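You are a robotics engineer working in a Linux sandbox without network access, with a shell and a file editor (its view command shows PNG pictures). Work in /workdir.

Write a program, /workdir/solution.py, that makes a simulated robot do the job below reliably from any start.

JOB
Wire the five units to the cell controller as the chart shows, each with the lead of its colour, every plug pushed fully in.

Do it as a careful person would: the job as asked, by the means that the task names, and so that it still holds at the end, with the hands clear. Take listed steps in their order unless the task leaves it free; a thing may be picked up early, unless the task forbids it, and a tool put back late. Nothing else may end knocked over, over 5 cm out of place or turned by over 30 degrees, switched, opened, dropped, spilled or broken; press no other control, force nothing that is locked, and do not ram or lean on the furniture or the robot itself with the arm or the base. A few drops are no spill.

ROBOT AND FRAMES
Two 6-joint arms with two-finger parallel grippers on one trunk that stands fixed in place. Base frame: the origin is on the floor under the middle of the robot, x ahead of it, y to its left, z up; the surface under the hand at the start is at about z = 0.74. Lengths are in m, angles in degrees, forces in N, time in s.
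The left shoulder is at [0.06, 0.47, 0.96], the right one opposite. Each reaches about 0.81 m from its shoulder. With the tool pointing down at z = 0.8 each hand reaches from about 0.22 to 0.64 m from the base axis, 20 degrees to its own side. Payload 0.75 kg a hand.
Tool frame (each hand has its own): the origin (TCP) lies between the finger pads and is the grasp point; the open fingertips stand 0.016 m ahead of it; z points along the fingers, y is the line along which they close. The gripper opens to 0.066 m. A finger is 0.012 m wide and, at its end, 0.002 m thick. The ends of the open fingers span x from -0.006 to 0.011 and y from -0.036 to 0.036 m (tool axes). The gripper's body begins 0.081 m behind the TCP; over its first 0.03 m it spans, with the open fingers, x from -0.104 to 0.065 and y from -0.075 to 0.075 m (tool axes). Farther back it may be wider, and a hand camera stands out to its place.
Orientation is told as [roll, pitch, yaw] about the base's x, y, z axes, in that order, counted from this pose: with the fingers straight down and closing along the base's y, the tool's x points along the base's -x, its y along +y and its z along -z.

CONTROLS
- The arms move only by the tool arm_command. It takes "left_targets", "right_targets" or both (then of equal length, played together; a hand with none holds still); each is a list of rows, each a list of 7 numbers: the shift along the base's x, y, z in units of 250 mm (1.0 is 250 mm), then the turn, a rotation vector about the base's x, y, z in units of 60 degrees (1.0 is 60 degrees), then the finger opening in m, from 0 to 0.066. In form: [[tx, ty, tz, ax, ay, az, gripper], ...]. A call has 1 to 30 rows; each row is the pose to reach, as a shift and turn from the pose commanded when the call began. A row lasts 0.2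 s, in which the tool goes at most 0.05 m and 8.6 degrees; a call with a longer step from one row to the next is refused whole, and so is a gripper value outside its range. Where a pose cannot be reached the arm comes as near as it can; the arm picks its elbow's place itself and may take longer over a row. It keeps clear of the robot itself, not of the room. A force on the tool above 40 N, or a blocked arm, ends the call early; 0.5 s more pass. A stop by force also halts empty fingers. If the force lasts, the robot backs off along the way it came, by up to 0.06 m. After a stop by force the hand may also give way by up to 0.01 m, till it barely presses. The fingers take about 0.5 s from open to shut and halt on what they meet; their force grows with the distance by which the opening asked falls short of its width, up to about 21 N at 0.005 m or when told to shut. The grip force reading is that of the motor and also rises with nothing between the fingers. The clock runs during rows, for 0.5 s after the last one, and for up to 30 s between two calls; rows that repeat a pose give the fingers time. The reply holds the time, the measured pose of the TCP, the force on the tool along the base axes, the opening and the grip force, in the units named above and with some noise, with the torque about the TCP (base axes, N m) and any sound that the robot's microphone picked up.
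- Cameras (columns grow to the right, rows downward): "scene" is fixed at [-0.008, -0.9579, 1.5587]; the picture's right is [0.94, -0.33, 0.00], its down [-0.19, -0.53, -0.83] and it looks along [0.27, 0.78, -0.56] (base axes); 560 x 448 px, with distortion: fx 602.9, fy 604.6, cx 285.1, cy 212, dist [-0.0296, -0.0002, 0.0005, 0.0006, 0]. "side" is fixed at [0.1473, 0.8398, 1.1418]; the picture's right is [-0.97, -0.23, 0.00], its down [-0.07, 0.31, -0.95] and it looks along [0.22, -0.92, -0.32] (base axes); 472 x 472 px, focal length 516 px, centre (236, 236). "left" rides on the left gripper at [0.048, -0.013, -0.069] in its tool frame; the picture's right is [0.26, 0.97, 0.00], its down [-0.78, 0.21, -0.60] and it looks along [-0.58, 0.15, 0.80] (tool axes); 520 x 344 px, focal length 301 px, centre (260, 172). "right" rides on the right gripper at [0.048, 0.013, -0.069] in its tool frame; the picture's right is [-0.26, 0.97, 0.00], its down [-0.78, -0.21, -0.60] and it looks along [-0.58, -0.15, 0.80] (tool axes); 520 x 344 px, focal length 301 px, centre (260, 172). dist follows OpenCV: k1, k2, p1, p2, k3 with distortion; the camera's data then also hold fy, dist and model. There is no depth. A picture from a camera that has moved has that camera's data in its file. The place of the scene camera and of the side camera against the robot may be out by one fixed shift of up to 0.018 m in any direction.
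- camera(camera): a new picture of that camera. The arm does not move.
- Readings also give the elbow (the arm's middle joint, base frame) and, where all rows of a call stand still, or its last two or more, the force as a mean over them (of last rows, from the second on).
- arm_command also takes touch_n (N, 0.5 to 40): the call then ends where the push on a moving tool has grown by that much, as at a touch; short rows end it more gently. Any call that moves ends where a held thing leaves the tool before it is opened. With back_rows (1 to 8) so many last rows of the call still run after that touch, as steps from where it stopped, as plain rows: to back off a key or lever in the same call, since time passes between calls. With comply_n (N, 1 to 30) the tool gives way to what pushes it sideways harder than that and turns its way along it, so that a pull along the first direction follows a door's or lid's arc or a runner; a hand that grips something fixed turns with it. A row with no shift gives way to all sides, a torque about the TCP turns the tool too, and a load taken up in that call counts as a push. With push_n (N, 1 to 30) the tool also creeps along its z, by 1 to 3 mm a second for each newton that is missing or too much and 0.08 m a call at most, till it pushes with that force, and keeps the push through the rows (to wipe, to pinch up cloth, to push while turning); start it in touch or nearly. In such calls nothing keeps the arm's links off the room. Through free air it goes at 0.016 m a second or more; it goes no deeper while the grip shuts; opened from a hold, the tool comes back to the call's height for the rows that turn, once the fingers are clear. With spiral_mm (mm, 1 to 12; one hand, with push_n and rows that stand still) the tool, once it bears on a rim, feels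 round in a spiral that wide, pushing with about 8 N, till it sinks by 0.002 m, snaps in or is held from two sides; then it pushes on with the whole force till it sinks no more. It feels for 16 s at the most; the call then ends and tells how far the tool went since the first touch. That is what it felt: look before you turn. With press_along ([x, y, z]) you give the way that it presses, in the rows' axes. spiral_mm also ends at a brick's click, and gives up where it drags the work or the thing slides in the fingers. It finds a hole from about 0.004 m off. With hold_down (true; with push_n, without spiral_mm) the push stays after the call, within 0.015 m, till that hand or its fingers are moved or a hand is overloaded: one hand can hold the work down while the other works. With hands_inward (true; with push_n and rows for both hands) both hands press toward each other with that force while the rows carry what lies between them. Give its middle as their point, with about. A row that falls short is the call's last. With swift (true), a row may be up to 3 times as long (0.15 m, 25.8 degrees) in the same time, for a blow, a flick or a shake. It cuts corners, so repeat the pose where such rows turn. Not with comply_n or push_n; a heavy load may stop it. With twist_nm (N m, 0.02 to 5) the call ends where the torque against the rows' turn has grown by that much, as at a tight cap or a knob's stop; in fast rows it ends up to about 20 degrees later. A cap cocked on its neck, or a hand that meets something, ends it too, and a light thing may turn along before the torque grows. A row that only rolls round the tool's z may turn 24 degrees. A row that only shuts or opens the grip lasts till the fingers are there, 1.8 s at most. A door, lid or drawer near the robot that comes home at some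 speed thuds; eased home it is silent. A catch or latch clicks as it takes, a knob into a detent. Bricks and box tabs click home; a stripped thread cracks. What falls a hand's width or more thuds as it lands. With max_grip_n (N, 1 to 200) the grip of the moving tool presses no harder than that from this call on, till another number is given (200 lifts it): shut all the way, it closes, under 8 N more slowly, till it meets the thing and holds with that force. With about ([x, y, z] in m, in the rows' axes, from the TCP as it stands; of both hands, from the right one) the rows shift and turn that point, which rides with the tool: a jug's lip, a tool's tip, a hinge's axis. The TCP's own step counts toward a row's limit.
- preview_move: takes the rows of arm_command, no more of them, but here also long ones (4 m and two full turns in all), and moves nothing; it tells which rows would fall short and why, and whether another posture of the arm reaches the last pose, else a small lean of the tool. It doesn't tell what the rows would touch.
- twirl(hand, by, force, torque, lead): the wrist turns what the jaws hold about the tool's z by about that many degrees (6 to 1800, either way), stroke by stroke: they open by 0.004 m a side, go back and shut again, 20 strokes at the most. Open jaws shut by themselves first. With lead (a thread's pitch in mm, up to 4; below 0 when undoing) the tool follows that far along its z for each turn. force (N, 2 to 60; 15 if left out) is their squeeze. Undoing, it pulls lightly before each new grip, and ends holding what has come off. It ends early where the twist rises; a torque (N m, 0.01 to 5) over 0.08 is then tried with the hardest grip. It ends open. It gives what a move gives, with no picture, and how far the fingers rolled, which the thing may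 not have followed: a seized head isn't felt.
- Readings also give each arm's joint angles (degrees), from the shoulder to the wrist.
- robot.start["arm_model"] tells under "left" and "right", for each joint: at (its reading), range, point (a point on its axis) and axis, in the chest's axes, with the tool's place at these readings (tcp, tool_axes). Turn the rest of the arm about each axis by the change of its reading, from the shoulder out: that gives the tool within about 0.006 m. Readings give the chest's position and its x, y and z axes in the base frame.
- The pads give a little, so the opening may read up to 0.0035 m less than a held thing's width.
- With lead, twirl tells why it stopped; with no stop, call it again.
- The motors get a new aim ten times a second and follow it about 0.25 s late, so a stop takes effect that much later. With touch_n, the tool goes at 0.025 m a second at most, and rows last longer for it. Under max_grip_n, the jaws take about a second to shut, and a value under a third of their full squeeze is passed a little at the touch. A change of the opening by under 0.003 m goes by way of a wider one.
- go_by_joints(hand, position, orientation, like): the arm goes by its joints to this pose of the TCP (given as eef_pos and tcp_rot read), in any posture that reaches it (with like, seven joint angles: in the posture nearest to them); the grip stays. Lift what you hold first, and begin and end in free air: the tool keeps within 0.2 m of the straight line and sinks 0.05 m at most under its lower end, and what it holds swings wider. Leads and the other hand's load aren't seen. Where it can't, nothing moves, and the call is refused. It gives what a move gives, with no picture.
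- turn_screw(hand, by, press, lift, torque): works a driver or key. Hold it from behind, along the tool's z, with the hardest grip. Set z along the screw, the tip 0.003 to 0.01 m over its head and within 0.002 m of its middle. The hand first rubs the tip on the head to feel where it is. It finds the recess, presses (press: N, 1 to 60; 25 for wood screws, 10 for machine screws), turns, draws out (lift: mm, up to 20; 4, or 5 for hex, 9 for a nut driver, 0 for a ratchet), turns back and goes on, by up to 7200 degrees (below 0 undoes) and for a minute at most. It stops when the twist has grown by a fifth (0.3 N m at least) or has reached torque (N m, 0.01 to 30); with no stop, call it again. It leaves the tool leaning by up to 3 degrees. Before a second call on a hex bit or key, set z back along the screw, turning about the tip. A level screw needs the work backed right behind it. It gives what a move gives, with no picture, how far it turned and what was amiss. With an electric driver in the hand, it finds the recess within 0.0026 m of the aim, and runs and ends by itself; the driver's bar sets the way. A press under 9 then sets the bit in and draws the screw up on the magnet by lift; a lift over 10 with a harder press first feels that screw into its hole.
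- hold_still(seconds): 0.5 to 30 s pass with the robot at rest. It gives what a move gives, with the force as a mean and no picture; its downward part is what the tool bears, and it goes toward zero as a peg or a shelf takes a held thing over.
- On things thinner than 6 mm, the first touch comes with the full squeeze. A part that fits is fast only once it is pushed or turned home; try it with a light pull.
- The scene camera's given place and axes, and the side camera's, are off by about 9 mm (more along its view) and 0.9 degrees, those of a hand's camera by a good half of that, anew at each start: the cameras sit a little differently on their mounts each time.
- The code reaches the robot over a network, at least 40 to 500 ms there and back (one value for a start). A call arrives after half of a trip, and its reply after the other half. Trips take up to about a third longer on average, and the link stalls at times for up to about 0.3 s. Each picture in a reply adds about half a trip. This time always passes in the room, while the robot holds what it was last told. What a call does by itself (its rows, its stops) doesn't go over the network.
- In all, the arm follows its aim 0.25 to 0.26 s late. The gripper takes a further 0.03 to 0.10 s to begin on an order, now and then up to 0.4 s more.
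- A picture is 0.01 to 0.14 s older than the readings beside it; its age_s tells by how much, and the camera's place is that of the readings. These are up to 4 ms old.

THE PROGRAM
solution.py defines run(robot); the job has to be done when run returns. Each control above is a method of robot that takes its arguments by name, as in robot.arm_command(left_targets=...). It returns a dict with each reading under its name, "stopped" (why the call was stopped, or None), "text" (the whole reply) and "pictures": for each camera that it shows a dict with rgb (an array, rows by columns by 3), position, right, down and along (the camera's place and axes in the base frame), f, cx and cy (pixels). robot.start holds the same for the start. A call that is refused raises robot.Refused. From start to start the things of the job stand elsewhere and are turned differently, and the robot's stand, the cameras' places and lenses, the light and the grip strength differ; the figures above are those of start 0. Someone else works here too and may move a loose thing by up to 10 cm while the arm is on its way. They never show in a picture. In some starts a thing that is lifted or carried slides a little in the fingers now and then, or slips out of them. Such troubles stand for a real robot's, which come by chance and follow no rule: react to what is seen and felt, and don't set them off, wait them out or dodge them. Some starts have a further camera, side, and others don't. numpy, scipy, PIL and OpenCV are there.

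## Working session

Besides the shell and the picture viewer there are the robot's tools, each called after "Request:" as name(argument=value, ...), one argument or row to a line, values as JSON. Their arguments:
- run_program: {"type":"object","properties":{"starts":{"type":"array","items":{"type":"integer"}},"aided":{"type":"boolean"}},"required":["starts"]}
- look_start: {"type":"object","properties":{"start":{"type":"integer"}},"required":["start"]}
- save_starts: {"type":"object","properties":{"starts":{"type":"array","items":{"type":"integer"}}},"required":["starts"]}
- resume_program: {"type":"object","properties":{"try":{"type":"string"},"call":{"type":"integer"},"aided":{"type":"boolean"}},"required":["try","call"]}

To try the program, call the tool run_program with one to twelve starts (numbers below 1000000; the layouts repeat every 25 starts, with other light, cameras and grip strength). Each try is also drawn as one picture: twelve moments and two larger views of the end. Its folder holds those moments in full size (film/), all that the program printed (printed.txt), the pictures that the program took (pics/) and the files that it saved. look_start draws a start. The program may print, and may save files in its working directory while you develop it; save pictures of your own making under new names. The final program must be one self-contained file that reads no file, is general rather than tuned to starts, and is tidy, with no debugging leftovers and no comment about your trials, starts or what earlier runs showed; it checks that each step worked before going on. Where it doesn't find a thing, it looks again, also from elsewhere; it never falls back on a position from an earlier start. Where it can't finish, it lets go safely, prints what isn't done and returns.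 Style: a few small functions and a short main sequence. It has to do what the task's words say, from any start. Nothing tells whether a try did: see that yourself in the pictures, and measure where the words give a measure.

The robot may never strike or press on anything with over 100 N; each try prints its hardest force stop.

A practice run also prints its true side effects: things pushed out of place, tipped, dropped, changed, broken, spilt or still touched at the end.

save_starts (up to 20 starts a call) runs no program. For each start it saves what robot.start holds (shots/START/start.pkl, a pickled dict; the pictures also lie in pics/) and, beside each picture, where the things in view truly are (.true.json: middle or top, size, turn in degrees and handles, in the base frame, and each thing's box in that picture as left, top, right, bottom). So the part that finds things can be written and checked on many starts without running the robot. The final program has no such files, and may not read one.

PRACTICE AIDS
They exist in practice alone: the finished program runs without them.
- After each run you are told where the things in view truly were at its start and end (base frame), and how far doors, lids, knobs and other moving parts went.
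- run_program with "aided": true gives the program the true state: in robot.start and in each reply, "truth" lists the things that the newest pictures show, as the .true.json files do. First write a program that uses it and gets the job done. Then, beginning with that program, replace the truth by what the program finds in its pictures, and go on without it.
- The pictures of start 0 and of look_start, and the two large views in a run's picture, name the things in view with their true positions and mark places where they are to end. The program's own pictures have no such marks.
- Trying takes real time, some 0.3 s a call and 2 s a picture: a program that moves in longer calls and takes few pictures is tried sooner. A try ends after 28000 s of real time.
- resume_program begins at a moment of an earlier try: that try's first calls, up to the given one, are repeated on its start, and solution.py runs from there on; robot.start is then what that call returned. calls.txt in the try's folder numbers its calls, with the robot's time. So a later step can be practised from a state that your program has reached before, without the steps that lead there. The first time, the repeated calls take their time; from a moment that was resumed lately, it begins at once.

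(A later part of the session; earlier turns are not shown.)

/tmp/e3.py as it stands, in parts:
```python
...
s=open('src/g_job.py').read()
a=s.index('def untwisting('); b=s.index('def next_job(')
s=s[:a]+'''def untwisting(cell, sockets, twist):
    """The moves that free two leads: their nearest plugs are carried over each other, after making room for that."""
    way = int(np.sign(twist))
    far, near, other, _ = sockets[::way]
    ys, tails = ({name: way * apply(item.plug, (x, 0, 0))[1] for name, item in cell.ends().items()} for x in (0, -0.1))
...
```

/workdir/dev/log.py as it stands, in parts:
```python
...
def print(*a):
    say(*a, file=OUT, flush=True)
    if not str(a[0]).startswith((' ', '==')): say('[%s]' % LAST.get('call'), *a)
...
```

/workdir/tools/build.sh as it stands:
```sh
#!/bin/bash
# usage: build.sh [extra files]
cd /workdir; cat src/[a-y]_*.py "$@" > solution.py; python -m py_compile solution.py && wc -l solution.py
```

View /workdir/runs/030_start308/film.png

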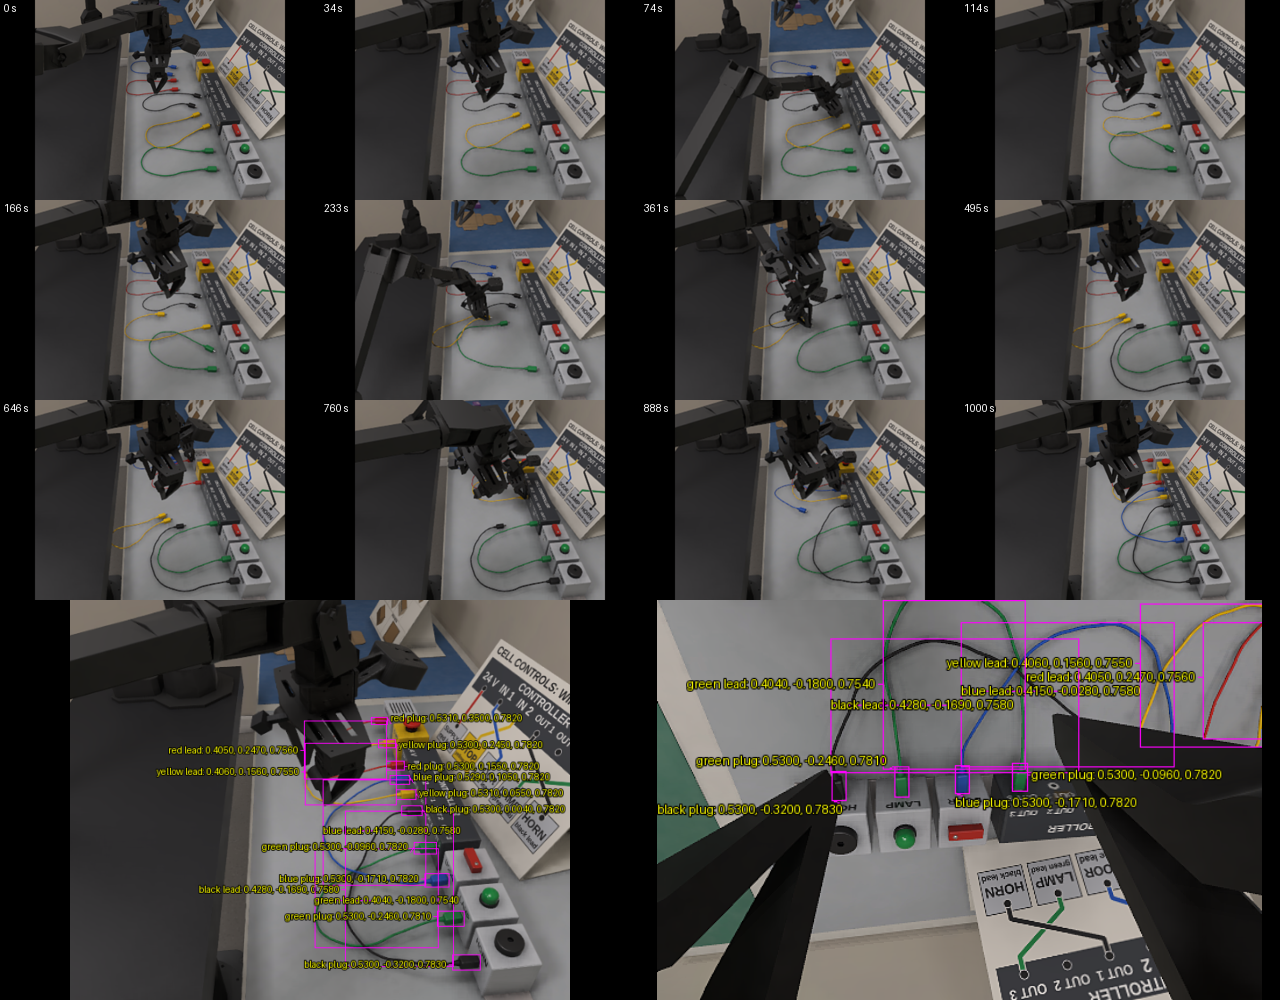

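View /workdir/runs/030_start310/film.png

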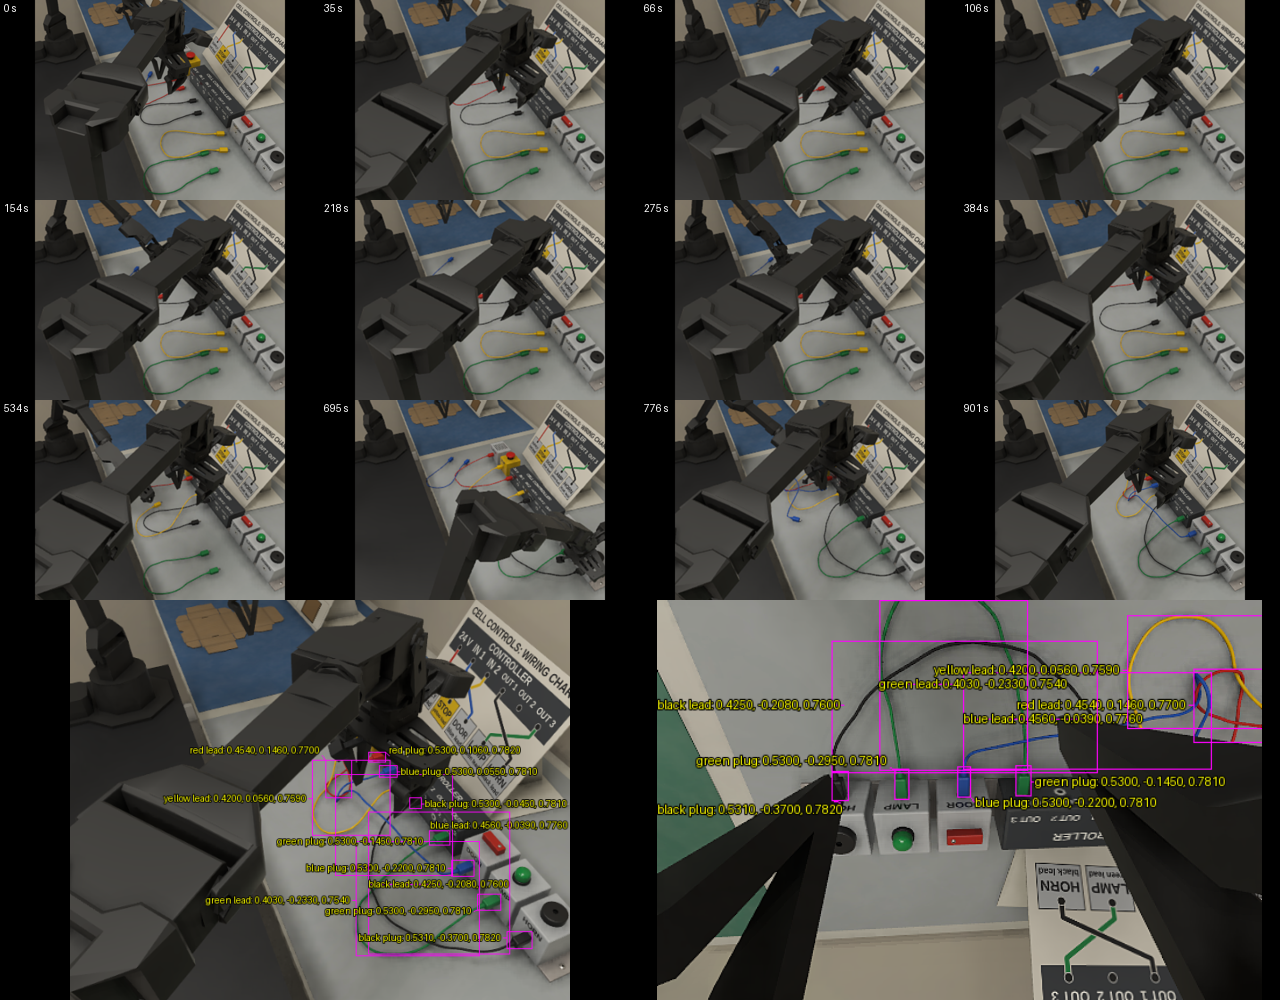

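```bash
cd /workdir && ls runs/030_start308 runs/030_start308/film; ls runs/030_start308/pics | tail -12; head -5 runs/030_start308/calls.txt; grep -c snap runs/030_*/calls.txt; grep -il "thud\|pop" runs/030_*/calls.txt
```

```text
runs/030_start308:
calls.txt
film
film.png
pics
printed.txt
solution.py

runs/030_start308/film:
00_0s.png
01_34s.png
02_74s.png
03_114s.png
04_166s.png
05_233s.png
06_361s.png
07_495s.png
08_646s.png
09_760s.png
10_888s.png
11_1000s.png
688_right.json
688_right.png
691_right.json
691_right.png
699_left.json
699_left.png
702_left.json
702_left.png
705_right.json
705_right.png
707_right.json
707_right.png
1 2.8 s arm_command
2 5.7 s arm_command
3 5.9 s camera
4 8.0 s arm_command
5 8.3 s camera
runs/030_start300/calls.txt:0
runs/030_start301/calls.txt:0
runs/030_start302/calls.txt:0
runs/030_start303/calls.txt:0
runs/030_start304/calls.txt:0
runs/030_start305/calls.txt:0
runs/030_start306/calls.txt:0
runs/030_start307/calls.txt:0
runs/030_start308/calls.txt:0
runs/030_start309/calls.txt:0
runs/030_start310/calls.txt:0
runs/030_start315/calls.txt:0
```

```bash
cd /workdir && python - <<'EOF'
import cv2,numpy as np,glob
f=sorted(glob.glob('runs/030_start308/pics/*.png'),key=lambda s:int(s.split('/')[-1].split('_')[0]))
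print([x.split('/')[-1] for x in f[-24:]])
ims=[cv2.resize(cv2.imread(x),None,fx=1.5,fy=1.5,interpolation=cv2.INTER_CUBIC) for x in f[-4:]]
cv2.imwrite('view/a.png',np.vstack([np.hstack(ims[:2]),np.hstack(ims[2:])]))
EOF
grep -n "CHECKED" runs/028_start258/printed.txt runs/028_start270/printed.txt
```

```text
['617_left.png', '625_left.png', '627_left.png', '629_left.png', '633_left.png', '636_left.png', '643_left.png', '645_left.png', '647_left.png', '651_left.png', '657_left.png', '659_left.png', '668_right.png', '670_right.png', '674_right.png', '681_right.png', '683_right.png', '685_right.png', '688_right.png', '691_right.png', '699_left.png', '702_left.png', '705_right.png', '707_right.png']
runs/028_start258/printed.txt:3:[628] CHECKED 0 [] {'LAMP': 9.9, 'OUT 3': 9.3, 'HORN': 10.0, '24 V': 9.8, 'SUPPLY': 9.7, 'STOP': 8.8, 'IN 2': 9.0, 'OUT 1': 9.1, 'IN 1': 10.0, 'DOOR': 9.1}
runs/028_start270/printed.txt:1:[543] CHECKED 0 [] {'24 V': 10.0, 'SUPPLY': 10.0, 'STOP': 9.7, 'LAMP': 10.0, 'OUT 3': 9.2, 'OUT 1': 8.2, 'IN 2': 9.8, 'HORN': 10.0, 'IN 1': 8.9, 'DOOR': 9.9}
runs/028_start270/printed.txt:2:[564] CHECKED 0 [] {'24 V': 10.0, 'SUPPLY': 10.0, 'STOP': 9.1, 'LAMP': 10.0, 'OUT 3': 9.3, 'OUT 1': 8.4, 'IN 2': 9.5, 'HORN': 10.0, 'IN 1': 8.6, 'DOOR': 9.9}
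runs/028_start270/printed.txt:3:[585] CHECKED 0 [] {'24 V': 10.0, 'SUPPLY': 10.0, 'STOP': 9.7, 'LAMP': 10.0, 'OUT 3': 9.2, 'OUT 1': 8.8, 'IN 2': 9.8, 'HORN': 10.0, 'IN 1': 9.1, 'DOOR': 10.0}
```

View /workdir/view/a.png

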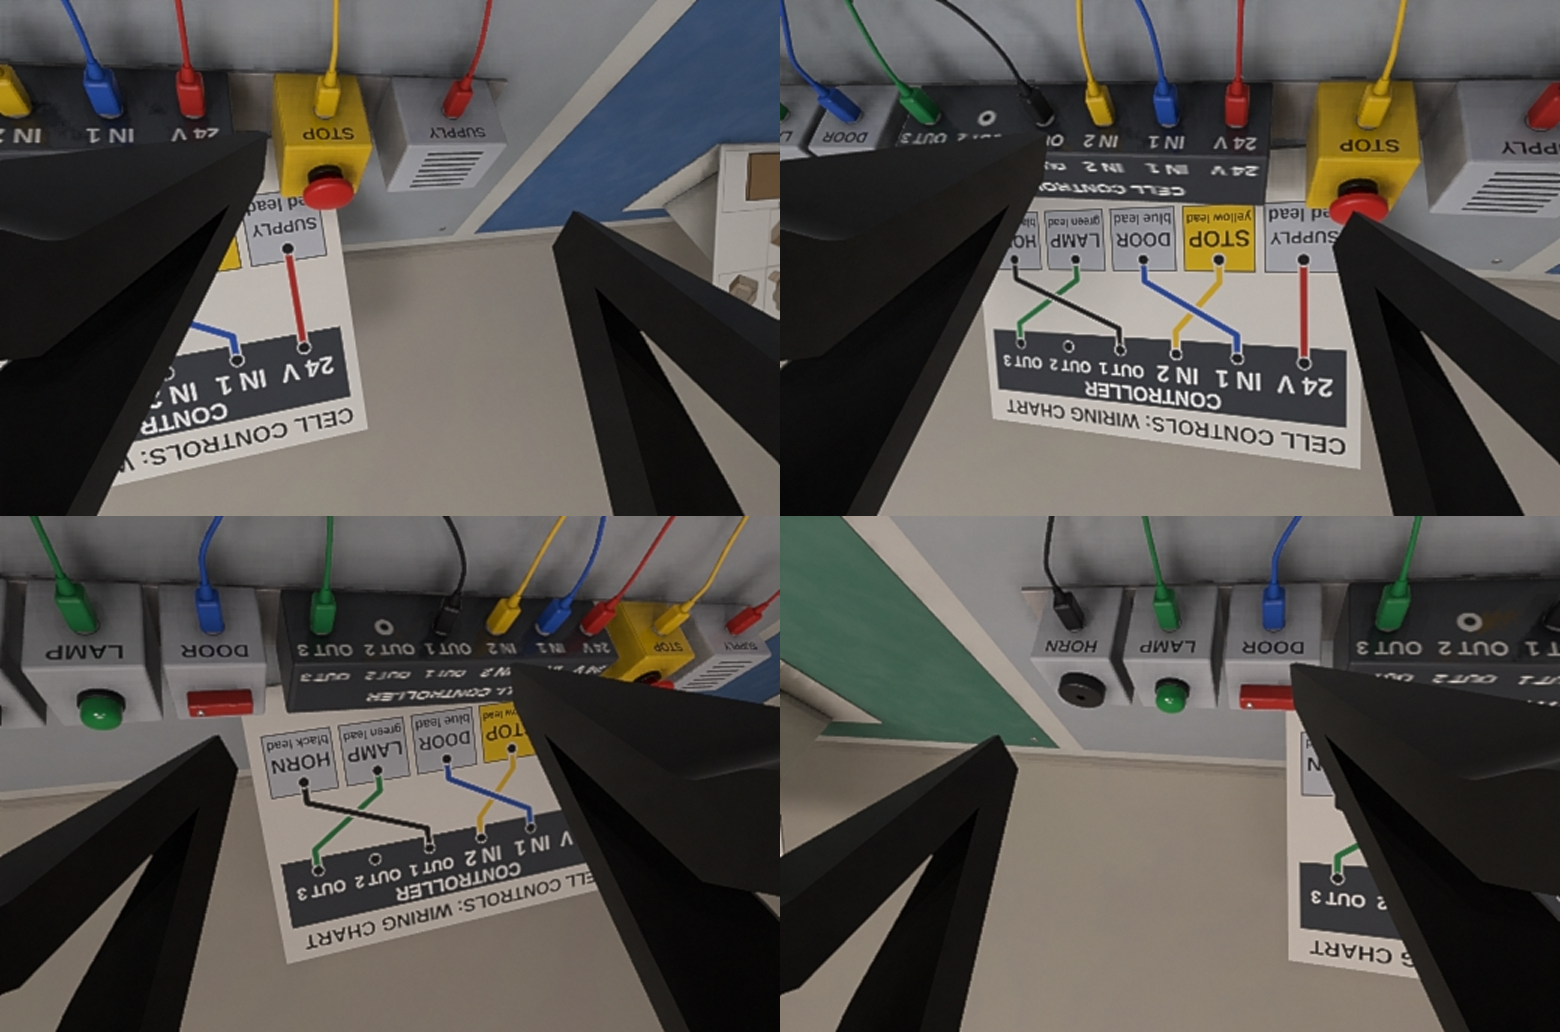

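```bash
cd /workdir && cp solution.py old/final_v30.py && tools/build.sh dev/log.py
```

```text
1913 solution.py
```

Request:
run_program(
  starts=[308,310,306,311,312,313,314,316,317,318,319,320],
)

```text
start 308: the program ran to its end; ended at 1033 s after 676 calls; force stops 0; side effects: none; picture: runs/031_start308/film.png
truly, at the start (base frame, m): blue lead middle [0.312, 0.369, 0.743]; blue plug middle [0.447, 0.351, 0.747], turned -113.0 degrees; blue plug middle [0.42, 0.286, 0.747], turned -113.0 degrees; red lead middle [0.298, 0.202, 0.743]; red plug middle [0.431, 0.232, 0.747], turned -92.0 degrees; red plug middle [0.429, 0.162, 0.747], turned -92.0 degrees; black lead middle [0.374, 0.095, 0.743]; black plug middle [0.517, 0.108, 0.747], turned -120.0 degrees; black plug middle [0.482, 0.047, 0.747], turned -120.0 degrees; yellow lead middle [0.376, -0.086, 0.743]; yellow plug middle [0.489, -0.009, 0.747], turned -70.0 degrees; yellow plug middle [0.513, -0.075, 0.747], turned -71.0 degrees; green lead middle [0.361, -0.205, 0.743]; green plug middle [0.496, -0.184, 0.747], turned -96.0 degrees; green plug middle [0.488, -0.254, 0.747], turned -96.0 degrees
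truly, at the end (base frame, m): blue lead middle [0.415, -0.028, 0.758]; blue plug middle [0.531, 0.105, 0.782], turned -91.0 degrees; blue plug middle [0.53, -0.171, 0.782], turned -87.0 degrees; red lead middle [0.405, 0.247, 0.757]; red plug middle [0.531, 0.35, 0.782], turned -90.0 degrees; red plug middle [0.53, 0.155, 0.782], turned -91.0 degrees; black lead middle [0.428, -0.168, 0.758]; black plug middle [0.53, 0.004, 0.782], turned -86.0 degrees; black plug middle [0.53, -0.32, 0.782], turned -89.0 degrees; yellow lead middle [0.406, 0.156, 0.755]; yellow plug middle [0.53, 0.245, 0.782], turned -91.0 degrees; yellow plug middle [0.53, 0.055, 0.781], turned -91.0 degrees; green lead middle [0.404, -0.18, 0.754]; green plug middle [0.53, -0.095, 0.781], turned -90.0 degrees; green plug middle [0.53, -0.245, 0.782], turned -89.0 degrees
truly, parts that move: brown mailer right inner wall turns from 90 (shut) to 0 (open) degrees: 0 at the start, 0 to 0 on the way, 0 at the end
[38] TWIST None 17 ['yellow', 'green']
[73] TWIST 2.0 28 ['yellow', 'green']
[654] CHECKED 0 [] {'LAMP': 10.0, 'OUT 3': 8.6, 'HORN': 10.0, '24 V': 10.0, 'SUPPLY': 9.8, 'STOP': 8.9, 'IN 2': 9.7, 'OUT 1': 9.3, 'IN 1': 9.8, 'DOOR': 10.0}
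[675] CHECKED 0 [] {'LAMP': 9.6, 'OUT 3': 9.3, 'HORN': 10.0, '24 V': 10.0, 'SUPPLY': 10.0, 'STOP': 9.1, 'IN 2': 9.6, 'OUT 1': 9.7, 'IN 1': 9.9, 'DOOR': 10.0}
sim s 1032 calls 676 real s 1010 cpu 75

start 310: the program ran to its end; ended at 1018 s after 646 calls; force stops 1, the hardest at 40 N; side effects: none; picture: runs/031_start310/film.png
truly, at the start (base frame, m): blue lead middle [0.278, 0.19, 0.744]; blue plug middle [0.355, 0.307, 0.747], turned -51.0 degrees; blue plug middle [0.401, 0.242, 0.748], turned -42.0 degrees; red lead middle [0.357, 0.128, 0.743]; red plug middle [0.489, 0.166, 0.747], turned -89.0 degrees; red plug middle [0.489, 0.096, 0.747], turned -89.0 degrees; black lead middle [0.364, -0.001, 0.743]; black plug middle [0.5, 0.008, 0.747], turned -101.0 degrees; black plug middle [0.486, -0.061, 0.747], turned -101.0 degrees; yellow lead middle [0.378, -0.167, 0.746]; yellow plug middle [0.512, -0.182, 0.747], turned -113.0 degrees; yellow plug middle [0.485, -0.246, 0.747], turned -113.0 degrees; green lead middle [0.286, -0.257, 0.743]; green plug middle [0.42, -0.232, 0.747], turned -94.0 degrees; green plug middle [0.415, -0.301, 0.747], turned -94.0 degrees
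truly, at the end (base frame, m): blue lead middle [0.466, -0.033, 0.776]; blue plug middle [0.53, 0.055, 0.782], turned 89.0 degrees; blue plug middle [0.53, -0.219, 0.782], turned -92.0 degrees; red lead middle [0.467, 0.137, 0.775]; red plug middle [0.53, 0.298, 0.782], turned -84.0 degrees; red plug middle [0.529, 0.106, 0.782], turned -92.0 degrees; black lead middle [0.426, -0.206, 0.761]; black plug middle [0.531, -0.045, 0.782], turned -90.0 degrees; black plug middle [0.531, -0.37, 0.782], turned -90.0 degrees; yellow lead middle [0.422, 0.056, 0.759]; yellow plug middle [0.53, 0.195, 0.782], turned -91.0 degrees; yellow plug middle [0.531, 0.005, 0.781], turned -89.0 degrees; green lead middle [0.404, -0.233, 0.754]; green plug middle [0.53, -0.145, 0.781], turned -89.0 degrees; green plug middle [0.53, -0.295, 0.781], turned -89.0 degrees
truly, parts that move: brown mailer right inner wall turns from 90 (shut) to 0 (open) degrees: 0 at the start, 0 to 0 on the way, 0 at the end
[42] TWIST -1.0 18 ['blue', 'red']
[48] TWIST None 21 ['yellow', 'green']
[77] TWIST -2.0 29 ['blue', 'red']
[320] STOP stopped in row 5 (left hand): the force on the tool passed its limit at 40 N (the readings are from after the stop); the commanded pose is now the measured one
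[645] CHECKED 0 [] {'SUPPLY': 10.0, '24 V': 9.7, 'OUT 1': 8.0, 'IN 2': 9.8, 'STOP': 8.9, 'LAMP': 9.8, 'OUT 3': 9.3, 'HORN': 10.0, 'IN 1': 9.8, 'DOOR': 10.0}
sim s 1018 calls 646 real s 1041 cpu 70

start 306: the program ran to its end; ended at 894 s after 556 calls; force stops 0; side effects: none; picture: runs/031_start306/film.png
truly, at the start (base frame, m): blue lead middle [0.3, 0.402, 0.743]; blue plug middle [0.436, 0.402, 0.747], turned -105.0 degrees; blue plug middle [0.418, 0.335, 0.747], turned -105.0 degrees; red lead middle [0.365, 0.149, 0.743]; red plug middle [0.461, 0.245, 0.747], turned -59.0 degrees; red plug middle [0.496, 0.187, 0.747], turned -64.0 degrees; black lead middle [0.373, 0.081, 0.744]; black plug middle [0.508, 0.102, 0.747], turned -98.0 degrees; black plug middle [0.5, 0.032, 0.747], turned -96.0 degrees; yellow lead middle [0.3, 0.029, 0.744]; yellow plug middle [0.427, 0.073, 0.747], turned -85.0 degrees; yellow plug middle [0.436, 0.004, 0.747], turned -87.0 degrees; green lead middle [0.383, -0.087, 0.743]; green plug middle [0.519, -0.078, 0.747], turned -101.0 degrees; green plug middle [0.505, -0.147, 0.747], turned -101.0 degrees
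truly, at the end (base frame, m): blue lead middle [0.416, 0.026, 0.757]; blue plug middle [0.531, 0.155, 0.781], turned -90.0 degrees; blue plug middle [0.53, -0.12, 0.781], turned -90.0 degrees; red lead middle [0.405, 0.295, 0.756]; red plug middle [0.53, 0.4, 0.781], turned -90.0 degrees; red plug middle [0.53, 0.205, 0.781], turned -90.0 degrees; black lead middle [0.426, -0.107, 0.759]; black plug middle [0.531, 0.055, 0.782], turned -90.0 degrees; black plug middle [0.531, -0.27, 0.782], turned -89.0 degrees; yellow lead middle [0.404, 0.203, 0.756]; yellow plug middle [0.531, 0.295, 0.782], turned -90.0 degrees; yellow plug middle [0.53, 0.105, 0.781], turned -90.0 degrees; green lead middle [0.404, -0.111, 0.754]; green plug middle [0.53, -0.045, 0.781], turned -89.0 degrees; green plug middle [0.53, -0.195, 0.781], turned -90.0 degrees
[38] TWIST -1.0 17 ['black', 'yellow']
[555] CHECKED 0 [] {'24 V': 10.0, 'SUPPLY': 9.7, 'STOP': 8.8, 'OUT 3': 9.4, 'LAMP': 10.0, 'OUT 1': 9.8, 'IN 2': 9.8, 'HORN': 10.0, 'IN 1': 10.0, 'DOOR': 9.3}
sim s 894 calls 556 real s 877 cpu 55

start 311: the program ran to its end; ended at 829 s after 563 calls; force stops 1, the hardest at 40 N; side effects: none; picture: runs/031_start311/film.png
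truly, at the start (base frame, m): blue lead middle [0.301, 0.22, 0.743]; blue plug middle [0.436, 0.199, 0.747], turned -114.0 degrees; blue plug middle [0.407, 0.135, 0.747], turned -114.0 degrees; red lead middle [0.379, 0.127, 0.743]; red plug middle [0.515, 0.136, 0.747], turned -101.0 degrees; red plug middle [0.502, 0.067, 0.747], turned -101.0 degrees; black lead middle [0.332, -0.12, 0.743]; black plug middle [0.461, -0.075, 0.747], turned -86.0 degrees; black plug middle [0.466, -0.145, 0.747], turned -86.0 degrees; yellow lead middle [0.379, -0.26, 0.743]; yellow plug middle [0.515, -0.251, 0.747], turned -101.0 degrees; yellow plug middle [0.501, -0.319, 0.747], turned -101.0 degrees; green lead middle [0.309, -0.401, 0.743]; green plug middle [0.436, -0.351, 0.747], turned -84.0 degrees; green plug middle [0.444, -0.421, 0.747], turned -84.0 degrees; wiring chart middle [0.769, -0.096, 0.873], turned -82.0 degrees
truly, at the end (base frame, m): blue lead middle [0.415, -0.186, 0.758]; blue plug middle [0.53, -0.045, 0.782], turned -91.0 degrees; blue plug middle [0.53, -0.32, 0.781], turned -90.0 degrees; red lead middle [0.405, 0.097, 0.755]; red plug middle [0.53, 0.2, 0.781], turned -91.0 degrees; red plug middle [0.53, 0.005, 0.781], turned -91.0 degrees; black lead middle [0.425, -0.307, 0.759]; black plug middle [0.53, -0.145, 0.781], turned -89.0 degrees; black plug middle [0.53, -0.47, 0.781], turned -89.0 degrees; yellow lead middle [0.405, -0.01, 0.756]; yellow plug middle [0.53, 0.095, 0.782], turned -90.0 degrees; yellow plug middle [0.53, -0.095, 0.781], turned -89.0 degrees; green lead middle [0.404, -0.333, 0.754]; green plug middle [0.53, -0.245, 0.781], turned -89.0 degrees; green plug middle [0.53, -0.395, 0.781], turned -89.0 degrees
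[34] TWIST -1.0 15 ['blue', 'red']
[528] STOP stopped in row 4 (right hand): the force on the tool passed its limit at 40 N (the readings are from after the stop); the commanded pose is now the measured one
[541] CHECKED 0 [] {'24 V': 9.9, 'SUPPLY': 9.8, 'OUT 1': 9.5, 'IN 2': 9.4, 'STOP': 8.5, 'LAMP': 9.7, 'OUT 3': 8.9, 'HORN': 10.0, 'DOOR': 9.9, 'IN 1': 9.7}
[562] CHECKED 0 [] {'24 V': 10.0, 'SUPPLY': 9.8, 'OUT 1': 9.8, 'IN 2': 9.3, 'STOP': 8.9, 'LAMP': 9.8, 'OUT 3': 9.0, 'HORN': 10.0, 'DOOR': 9.8, 'IN 1': 9.6}
sim s 829 calls 563 real s 899 cpu 55

start 312: the program ran to its end; ended at 872 s after 613 calls; force stops 0; side effects: none; picture: runs/031_start312/film.png
truly, at the start (base frame, m): blue lead middle [0.338, 0.42, 0.743]; blue plug middle [0.474, 0.421, 0.747], turned -105.0 degrees; blue plug middle [0.457, 0.353, 0.747], turned -105.0 degrees; red lead middle [0.304, 0.102, 0.743]; red plug middle [0.418, 0.176, 0.747], turned -72.0 degrees; red plug middle [0.44, 0.11, 0.747], turned -72.0 degrees; black lead middle [0.326, -0.015, 0.743]; black plug middle [0.447, 0.048, 0.747], turned -77.0 degrees; black plug middle [0.461, -0.019, 0.747], turned -81.0 degrees; yellow lead middle [0.305, -0.106, 0.743]; yellow plug middle [0.441, -0.118, 0.747], turned -107.0 degrees; yellow plug middle [0.418, -0.183, 0.747], turned -110.0 degrees; green lead middle [0.294, -0.26, 0.743]; green plug middle [0.427, -0.287, 0.747], turned -116.0 degrees; green plug middle [0.396, -0.35, 0.747], turned -116.0 degrees
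truly, at the end (base frame, m): blue lead middle [0.365, -0.024, 0.757]; blue plug middle [0.481, 0.105, 0.782], turned -90.0 degrees; blue plug middle [0.48, -0.17, 0.781], turned -90.0 degrees; red lead middle [0.355, 0.253, 0.756]; red plug middle [0.48, 0.35, 0.781], turned -90.0 degrees; red plug middle [0.481, 0.155, 0.781], turned -90.0 degrees; black lead middle [0.376, -0.157, 0.759]; black plug middle [0.481, 0.005, 0.782], turned -90.0 degrees; black plug middle [0.481, -0.32, 0.781], turned -90.0 degrees; yellow lead middle [0.357, 0.155, 0.756]; yellow plug middle [0.48, 0.245, 0.782], turned -91.0 degrees; yellow plug middle [0.48, 0.055, 0.781], turned -91.0 degrees; green lead middle [0.353, -0.163, 0.754]; green plug middle [0.48, -0.095, 0.781], turned -89.0 degrees; green plug middle [0.481, -0.245, 0.781], turned -90.0 degrees
truly, parts that move: brown mailer right inner wall turns from 90 (shut) to 0 (open) degrees: 0 at the start, 0 to 0 on the way, 0 at the end
[40] TWIST 2.0 18 ['black', 'yellow']
[612] CHECKED 0 [] {'SUPPLY': 9.3, '24 V': 10.0, 'OUT 3': 9.5, 'LAMP': 10.0, 'OUT 1': 10.0, 'IN 2': 9.9, 'STOP': 9.0, 'HORN': 10.0, 'IN 1': 9.9, 'DOOR': 9.5}
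sim s 872 calls 613 real s 919 cpu 61

start 313: the program ran to its end; ended at 824 s after 631 calls; force stops 0; side effects: none; picture: runs/031_start313/film.png
truly, at the start (base frame, m): blue lead middle [0.356, 0.252, 0.743]; blue plug middle [0.46, 0.339, 0.747], turned -65.0 degrees; blue plug middle [0.491, 0.276, 0.747], turned -64.0 degrees; red lead middle [0.313, 0.218, 0.743]; red plug middle [0.448, 0.203, 0.748], turned -109.0 degrees; red plug middle [0.423, 0.138, 0.747], turned -111.0 degrees; black lead middle [0.373, 0.0, 0.743]; black plug middle [0.476, 0.018, 0.747], turned -62.0 degrees; black plug middle [0.509, -0.044, 0.747], turned -62.0 degrees; yellow lead middle [0.285, -0.056, 0.743]; yellow plug middle [0.419, -0.081, 0.747], turned -115.0 degrees; yellow plug middle [0.389, -0.144, 0.747], turned -115.0 degrees; green lead middle [0.343, -0.348, 0.743]; green plug middle [0.437, -0.249, 0.747], turned -58.0 degrees; green plug middle [0.474, -0.309, 0.747], turned -58.0 degrees
truly, at the end (base frame, m): blue lead middle [0.415, -0.027, 0.757]; blue plug middle [0.53, 0.105, 0.781], turned -90.0 degrees; blue plug middle [0.53, -0.17, 0.781], turned -89.0 degrees; red lead middle [0.405, 0.246, 0.756]; red plug middle [0.53, 0.35, 0.781], turned -91.0 degrees; red plug middle [0.53, 0.155, 0.781], turned -90.0 degrees; black lead middle [0.427, -0.15, 0.76]; black plug middle [0.529, 0.005, 0.782], turned -89.0 degrees; black plug middle [0.53, -0.32, 0.781], turned -90.0 degrees; yellow lead middle [0.405, 0.143, 0.757]; yellow plug middle [0.53, 0.245, 0.781], turned -89.0 degrees; yellow plug middle [0.53, 0.055, 0.782], turned 50.0 degrees; green lead middle [0.403, -0.164, 0.754]; green plug middle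 [0.53, -0.095, 0.781], turned -89.0 degrees; green plug middle [0.53, -0.245, 0.781], turned -89.0 degrees
[38] TWIST 2.0 16 ['blue', 'red']
[609] CHECKED 0 [] {'24 V': 9.8, 'SUPPLY': 9.2, 'IN 2': 9.8, 'STOP': 8.5, 'OUT 3': 9.0, 'LAMP': 9.6, 'OUT 1': 8.9, 'HORN': 10.0, 'IN 1': 9.7, 'DOOR': 9.3}
[630] CHECKED 0 [] {'24 V': 9.6, 'SUPPLY': 9.3, 'IN 2': 9.7, 'STOP': 8.7, 'OUT 3': 9.1, 'LAMP': 9.7, 'OUT 1': 9.1, 'HORN': 10.0, 'IN 1': 9.4, 'DOOR': 9.3}
sim s 824 calls 631 real s 941 cpu 57

start 314: the program ran to its end; ended at 738 s after 486 calls; force stops 0; side effects: none; picture: runs/031_start314/film.png
truly, at the start (base frame, m): blue lead middle [0.335, 0.186, 0.743]; blue plug middle [0.433, 0.28, 0.747], turned -61.0 degrees; blue plug middle [0.467, 0.219, 0.747], turned -61.0 degrees; red lead middle [0.269, -0.022, 0.742]; red plug middle [0.367, 0.073, 0.747], turned -60.0 degrees; red plug middle [0.401, 0.012, 0.747], turned -60.0 degrees; black lead middle [0.325, -0.16, 0.743]; black plug middle [0.423, -0.066, 0.747], turned -61.0 degrees; black plug middle [0.457, -0.128, 0.747], turned -61.0 degrees; yellow lead middle [0.363, -0.245, 0.744]; yellow plug middle [0.491, -0.196, 0.747], turned -85.0 degrees; yellow plug middle [0.496, -0.265, 0.747], turned -85.0 degrees; green lead middle [0.351, -0.412, 0.743]; green plug middle [0.479, -0.365, 0.747], turned -85.0 degrees; green plug middle [0.485, -0.435, 0.747], turned -85.0 degrees; wiring chart middle [0.728, 0.024, 0.873], turned -88.0 degrees
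truly, at the end (base frame, m): blue lead middle [0.414, -0.131, 0.757]; blue plug middle [0.531, 0.005, 0.781], turned -90.0 degrees; blue plug middle [0.53, -0.27, 0.781], turned -90.0 degrees; red lead middle [0.405, 0.157, 0.756]; red plug middle [0.531, 0.25, 0.782], turned -90.0 degrees; red plug middle [0.531, 0.055, 0.782], turned -90.0 degrees; black lead middle [0.426, -0.257, 0.759]; black plug middle [0.531, -0.095, 0.782], turned -89.0 degrees; black plug middle [0.531, -0.42, 0.782], turned -89.0 degrees; yellow lead middle [0.405, 0.041, 0.755]; yellow plug middle [0.53, 0.145, 0.781], turned -90.0 degrees; yellow plug middle [0.53, -0.045, 0.781], turned -89.0 degrees; green lead middle [0.403, -0.264, 0.754]; green plug middle [0.53, -0.195, 0.781], turned -89.0 degrees; green plug middle [0.53, -0.345, 0.781], turned -89.0 degrees
truly, parts that move: brown mailer right inner wall turns from 90 (shut) to 0 (open) degrees: 0 at the start, 0 to 0 on the way, 0 at the end
[485] CHECKED 0 [] {'SUPPLY': 10.0, '24 V': 9.9, 'OUT 1': 10.0, 'IN 2': 9.4, 'STOP': 9.3, 'OUT 3': 9.1, 'LAMP': 9.7, 'HORN': 10.0, 'IN 1': 9.7, 'DOOR': 9.8}
sim s 738 calls 486 real s 847 cpu 46

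start 316: the program ran to its end; ended at 727 s after 525 calls; force stops 0; side effects: none; picture: runs/031_start316/film.png
truly, at the start (base frame, m): blue lead middle [0.284, 0.276, 0.743]; blue plug middle [0.419, 0.299, 0.747], turned -95.0 degrees; blue plug middle [0.412, 0.229, 0.747], turned -95.0 degrees; red lead middle [0.344, 0.149, 0.743]; red plug middle [0.481, 0.169, 0.747], turned -96.0 degrees; red plug middle [0.469, 0.1, 0.747], turned -100.0 degrees; black lead middle [0.312, 0.043, 0.744]; black plug middle [0.449, 0.026, 0.747], turned -108.0 degrees; black plug middle [0.42, -0.037, 0.747], turned -115.0 degrees; yellow lead middle [0.351, -0.12, 0.743]; yellow plug middle [0.487, -0.112, 0.747], turned -101.0 degrees; yellow plug middle [0.473, -0.18, 0.747], turned -101.0 degrees; green lead middle [0.317, -0.258, 0.743]; green plug middle [0.451, -0.231, 0.747], turned -94.0 degrees; green plug middle [0.446, -0.301, 0.747], turned -94.0 degrees
truly, at the end (base frame, m): blue lead middle [0.415, -0.074, 0.757]; blue plug middle [0.53, 0.055, 0.781], turned -91.0 degrees; blue plug middle [0.53, -0.22, 0.781], turned -90.0 degrees; red lead middle [0.405, 0.196, 0.756]; red plug middle [0.53, 0.3, 0.781], turned -90.0 degrees; red plug middle [0.53, 0.105, 0.781], turned -91.0 degrees; black lead middle [0.426, -0.206, 0.759]; black plug middle [0.531, -0.045, 0.782], turned -92.0 degrees; black plug middle [0.531, -0.37, 0.781], turned -90.0 degrees; yellow lead middle [0.405, 0.106, 0.756]; yellow plug middle [0.531, 0.195, 0.782], turned -90.0 degrees; yellow plug middle [0.53, 0.005, 0.782], turned -91.0 degrees; green lead middle [0.403, -0.233, 0.754]; green plug middle [0.53, -0.145, 0.781], turned -90.0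 degrees; green plug middle [0.53, -0.295, 0.781], turned -90.0 degrees
[524] CHECKED 0 [] {'24 V': 9.7, 'SUPPLY': 10.0, 'STOP': 8.8, 'LAMP': 9.6, 'OUT 3': 9.0, 'OUT 1': 9.2, 'IN 2': 9.7, 'HORN': 10.0, 'IN 1': 9.0, 'DOOR': 9.4}
sim s 727 calls 525 real s 843 cpu 51

start 317: the program ran to its end; ended at 744 s after 533 calls; force stops 0; side effects: none; picture: runs/031_start317/film.png
truly, at the start (base frame, m): blue lead middle [0.358, 0.41, 0.743]; blue plug middle [0.484, 0.459, 0.747], turned -82.0 degrees; blue plug middle [0.493, 0.389, 0.747], turned -85.0 degrees; red lead middle [0.353, 0.329, 0.743]; red plug middle [0.487, 0.297, 0.747], turned -118.0 degrees; red plug middle [0.452, 0.236, 0.747], turned -119.0 degrees; black lead middle [0.377, 0.048, 0.743]; black plug middle [0.498, 0.11, 0.747], turned -78.0 degrees; black plug middle [0.513, 0.041, 0.747], turned -78.0 degrees; yellow lead middle [0.32, 0.014, 0.743]; yellow plug middle [0.455, -0.006, 0.747], turned -107.0 degrees; yellow plug middle [0.428, -0.069, 0.747], turned -115.0 degrees; green lead middle [0.345, -0.112, 0.743]; green plug middle [0.472, -0.16, 0.747], turned -125.0 degrees; green plug middle [0.432, -0.217, 0.747], turned -126.0 degrees; wiring chart middle [0.749, -0.012, 0.873], turned -98.0 degrees
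truly, at the end (base frame, m): blue lead middle [0.416, 0.024, 0.758]; blue plug middle [0.531, 0.155, 0.782], turned -112.0 degrees; blue plug middle [0.531, -0.12, 0.782], turned -90.0 degrees; red lead middle [0.406, 0.31, 0.756]; red plug middle [0.53, 0.401, 0.782], turned -91.0 degrees; red plug middle [0.531, 0.205, 0.782], turned -90.0 degrees; black lead middle [0.426, -0.107, 0.76]; black plug middle [0.531, 0.055, 0.782], turned -90.0 degrees; black plug middle [0.531, -0.27, 0.781], turned -90.0 degrees; yellow lead middle [0.405, 0.193, 0.756]; yellow plug middle [0.53, 0.295, 0.781], turned -91.0 degrees; yellow plug middle [0.53, 0.105, 0.781], turned -90.0 degrees; green lead middle [0.403, -0.128, 0.754]; green plug middle [0.53, -0.045, 0.781], turned -89.0 degrees; green plug middle [0.53, -0.195, 0.781], turned -89.0 degrees
[32] TWIST 2.0 14 ['blue', 'red']
[532] CHECKED 0 [] {'SUPPLY': 9.6, '24 V': 10.0, 'LAMP': 9.7, 'OUT 3': 9.4, 'OUT 1': 9.8, 'IN 2': 9.8, 'STOP': 8.8, 'HORN': 10.0, 'IN 1': 10.0, 'DOOR': 10.0}
sim s 744 calls 533 real s 864 cpu 50

start 318: the program ran to its end; ended at 1002 s after 628 calls; force stops 0; side effects: none; picture: runs/031_start318/film.png
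truly, at the start (base frame, m): blue lead middle [0.331, 0.255, 0.743]; blue plug middle [0.439, 0.338, 0.747], turned -70.0 degrees; blue plug middle [0.465, 0.272, 0.747], turned -64.0 degrees; red lead middle [0.33, 0.203, 0.743]; red plug middle [0.465, 0.182, 0.747], turned -114.0 degrees; red plug middle [0.436, 0.118, 0.747], turned -114.0 degrees; black lead middle [0.335, -0.034, 0.743]; black plug middle [0.436, 0.057, 0.747], turned -63.0 degrees; black plug middle [0.468, -0.006, 0.747], turned -61.0 degrees; yellow lead middle [0.272, -0.106, 0.743]; yellow plug middle [0.39, -0.038, 0.747], turned -75.0 degrees; yellow plug middle [0.409, -0.105, 0.747], turned -75.0 degrees; green lead middle [0.311, -0.368, 0.743]; green plug middle [0.422, -0.288, 0.747], turned -69.0 degrees; green plug middle [0.447, -0.354, 0.747], turned -69.0 degrees; wiring chart middle [0.711, 0.155, 0.873], turned -101.0 degrees
truly, at the end (base frame, m): blue lead middle [0.365, -0.025, 0.758]; blue plug middle [0.48, 0.105, 0.781], turned -90.0 degrees; blue plug middle [0.48, -0.17, 0.781], turned -90.0 degrees; red lead middle [0.355, 0.25, 0.757]; red plug middle [0.481, 0.35, 0.782], turned -90.0 degrees; red plug middle [0.48, 0.155, 0.781], turned -90.0 degrees; black lead middle [0.375, -0.157, 0.759]; black plug middle [0.48, 0.005, 0.782], turned -90.0 degrees; black plug middle [0.48, -0.32, 0.781], turned -90.0 degrees; yellow lead middle [0.355, 0.156, 0.76]; yellow plug middle [0.481, 0.245, 0.782], turned -90.0 degrees; yellow plug middle [0.48, 0.055, 0.781], turned -91.0 degrees; green lead middle [0.353, -0.168, 0.753]; green plug middle [0.48, -0.095, 0.781], turned -89.0 degrees; green plug middle [0.48, -0.245, 0.781], turned -89.0 degrees
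[34] TWIST -2.0 15 ['blue', 'red']
[38] TWIST -1.0 17 ['black', 'yellow']
[627] CHECKED 0 [] {'SUPPLY': 10.0, '24 V': 9.7, 'STOP': 9.0, 'OUT 3': 9.5, 'LAMP': 9.6, 'OUT 1': 9.6, 'IN 2': 9.6, 'HORN': 10.0, 'IN 1': 9.3, 'DOOR': 9.3}
sim s 1002 calls 628 real s 1063 cpu 63

start 319: the program ran to its end; ended at 1884 s after 1227 calls; force stops 0; side effects: none; picture: runs/031_start319/film.png
truly, at the start (base frame, m): blue lead middle [0.335, 0.27, 0.743]; blue plug middle [0.469, 0.295, 0.747], turned -94.0 degrees; blue plug middle [0.464, 0.226, 0.747], turned -94.0 degrees; red lead middle [0.346, 0.136, 0.743]; red plug middle [0.478, 0.173, 0.747], turned -89.0 degrees; red plug middle [0.479, 0.103, 0.747], turned -89.0 degrees; black lead middle [0.376, -0.139, 0.743]; black plug middle [0.46, -0.032, 0.748], turned -54.0 degrees; black plug middle [0.503, -0.088, 0.747], turned -53.0 degrees; yellow lead middle [0.348, -0.102, 0.743]; yellow plug middle [0.474, -0.156, 0.747], turned -127.0 degrees; yellow plug middle [0.43, -0.21, 0.747], turned -131.0 degrees; green lead middle [0.273, -0.377, 0.743]; green plug middle [0.384, -0.298, 0.747], turned -69.0 degrees; green plug middle [0.408, -0.363, 0.747], turned -69.0 degrees; wiring chart middle [0.743, -0.024, 0.873], turned -83.0 degrees
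truly, at the end (base frame, m): blue lead middle [0.347, 0.108, 0.751]; blue plug middle [0.53, 0.055, 0.781], turned -90.0 degrees; blue plug middle [0.335, 0.009, 0.747], turned -120.0 degrees; red lead middle [0.405, 0.196, 0.756]; red plug middle [0.53, 0.3, 0.782], turned -90.0 degrees; red plug middle [0.53, 0.105, 0.781], turned -90.0 degrees; black lead middle [0.376, -0.139, 0.743]; black plug middle [0.46, -0.032, 0.748], turned -54.0 degrees; black plug middle [0.503, -0.088, 0.747], turned -53.0 degrees; yellow lead middle [0.348, -0.102, 0.743]; yellow plug middle [0.474, -0.156, 0.747], turned -127.0 degrees; yellow plug middle [0.43, -0.21, 0.747], turned -131.0 degrees; green lead middle [0.273, -0.377, 0.743]; green plug middle [0.384, -0.298, 0.747], turned -69.0 degrees; green plug middle [0.408, -0.363, 0.747], turned -69.0 degrees
truly, parts that move: brown mailer right inner wall turns from 90 (shut) to 0 (open) degrees: 0 at the start, 0 to 0 on the way, 0 at the end
gripped
[384] Trying again: the green plug could not be gripped
[405] Trying again: the green plug could not be gripped
[424] Trying again: the green plug could not be gripped
[440] Trying again: the green plug had to be moved by its lead
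[456] Trying again: the green plug could not be gripped
[474] Trying again: the green plug could not be gripped
[492] Trying again: the green plug could not be gripped
[514] Trying again: the green plug could not be gripped
[532] Trying again: the green plug could not be gripped
[548] Trying again: the green plug had to be moved by its lead
[563] Trying again: the green plug could not be gripped
[581] Trying again: the green plug could not be gripped
[601] Trying again: the black plug could not be gripped
[621] Trying again: the black plug could not be gripped
[642] Trying again: the black plug could not be gripped
[661] Trying again: the black plug had to be moved by its lead
[676] Trying again: the black plug could not be gripped
[696] Trying again: the black plug could not be gripped
[716] Trying again: the black plug could not be gripped
[739] Trying again: the black plug could not be gripped
[759] Trying again: the black plug could not be gripped
[778] Trying again: the black plug had to be moved by its lead
[793] Trying again: the black plug could not be gripped
[813] Trying again: the black plug could not be gripped
[912] Trying again: the blue plug could not be gripped
[940] Trying again: the blue plug could not be gripped
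[957] Trying again: the blue plug could not be gripped
[984] Trying again: the blue plug had to be moved by its lead
[1000] Trying again: the blue plug could not be gripped
[1021] Trying again: the blue plug could not be gripped
[1054] Trying again: the yellow plug could not be gripped
[1075] Trying again: the yellow plug could not be gripped
[1098] Trying again: the yellow plug could not be gripped
[1115] Trying again: the yellow plug had to be moved by its lead
[1132] Trying again: the yellow plug could not be gripped
[1156] Trying again: the yellow plug could not be gripped
[1163] Trying again: the yellow plug lies the other way round
[1177] Trying again: the yellow plug could not be gripped
[1196] Trying again: the yellow plug could not be gripped
[1211] Trying again: the yellow plug had to be moved by its lead
[1226] Trying again: the yellow plug could not be gripped
[1226] Not done: no plug is fully in at STOP, IN 2, OUT 1, OUT 3, DOOR, LAMP, HORN
sim s 1884 calls 1227 real s 1534 cpu 168

start 320: the program ran to its end; ended at 925 s after 544 calls; force stops 1, the hardest at 40 N; side effects: none; picture: runs/031_start320/film.png
truly, at the start (base frame, m): blue lead middle [0.362, 0.303, 0.743]; blue plug middle [0.499, 0.296, 0.747], turned -107.0 degrees; blue plug middle [0.476, 0.231, 0.747], turned -112.0 degrees; red lead middle [0.392, 0.189, 0.744]; red plug middle [0.522, 0.157, 0.747], turned -117.0 degrees; red plug middle [0.492, 0.094, 0.747], turned -116.0 degrees; black lead middle [0.325, 0.014, 0.743]; black plug middle [0.46, -0.009, 0.747], turned -115.0 degrees; black plug middle [0.43, -0.073, 0.747], turned -115.0 degrees; yellow lead middle [0.374, -0.133, 0.744]; yellow plug middle [0.51, -0.134, 0.747], turned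 -106.0 degrees; yellow plug middle [0.491, -0.201, 0.747], turned -105.0 degrees; green lead middle [0.364, -0.215, 0.743]; green plug middle [0.493, -0.257, 0.747], turned -123.0 degrees; green plug middle [0.455, -0.316, 0.747], turned -123.0 degrees
truly, at the end (base frame, m): blue lead middle [0.415, -0.075, 0.757]; blue plug middle [0.53, 0.055, 0.781], turned -91.0 degrees; blue plug middle [0.53, -0.22, 0.781], turned -90.0 degrees; red lead middle [0.405, 0.199, 0.757]; red plug middle [0.531, 0.3, 0.782], turned -90.0 degrees; red plug middle [0.53, 0.105, 0.781], turned -91.0 degrees; black lead middle [0.426, -0.208, 0.76]; black plug middle [0.531, -0.045, 0.782], turned -91.0 degrees; black plug middle [0.531, -0.37, 0.782], turned -90.0 degrees; yellow lead middle [0.405, 0.107, 0.756]; yellow plug middle [0.53, 0.195, 0.781], turned -90.0 degrees; yellow plug middle [0.53, 0.006, 0.781], turned -92.0 degrees; green lead middle [0.403, -0.21, 0.754]; green plug middle [0.53, -0.145, 0.781], turned -90.0 degrees; green plug middle [0.53, -0.295, 0.781], turned -89.0 degrees
truly, parts that move: brown mailer right inner wall turns from 90 (shut) to 0 (open) degrees: 0 at the start, 0 to 0 on the way, 0 at the end
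[286] STOP stopped in row 3 (right hand): the force on the tool passed its limit at 40 N (the readings are from after the stop); the commanded pose is now the measured one
[543] CHECKED 0 [] {'24 V': 10.0, 'SUPPLY': 10.0, 'STOP': 9.4, 'OUT 3': 9.4, 'LAMP': 9.8, 'OUT 1': 9.4, 'IN 2': 10.0, 'HORN': 10.0, 'IN 1': 9.8, 'DOOR': 9.5}
sim s 925 calls 544 real s 951 cpu 54
```

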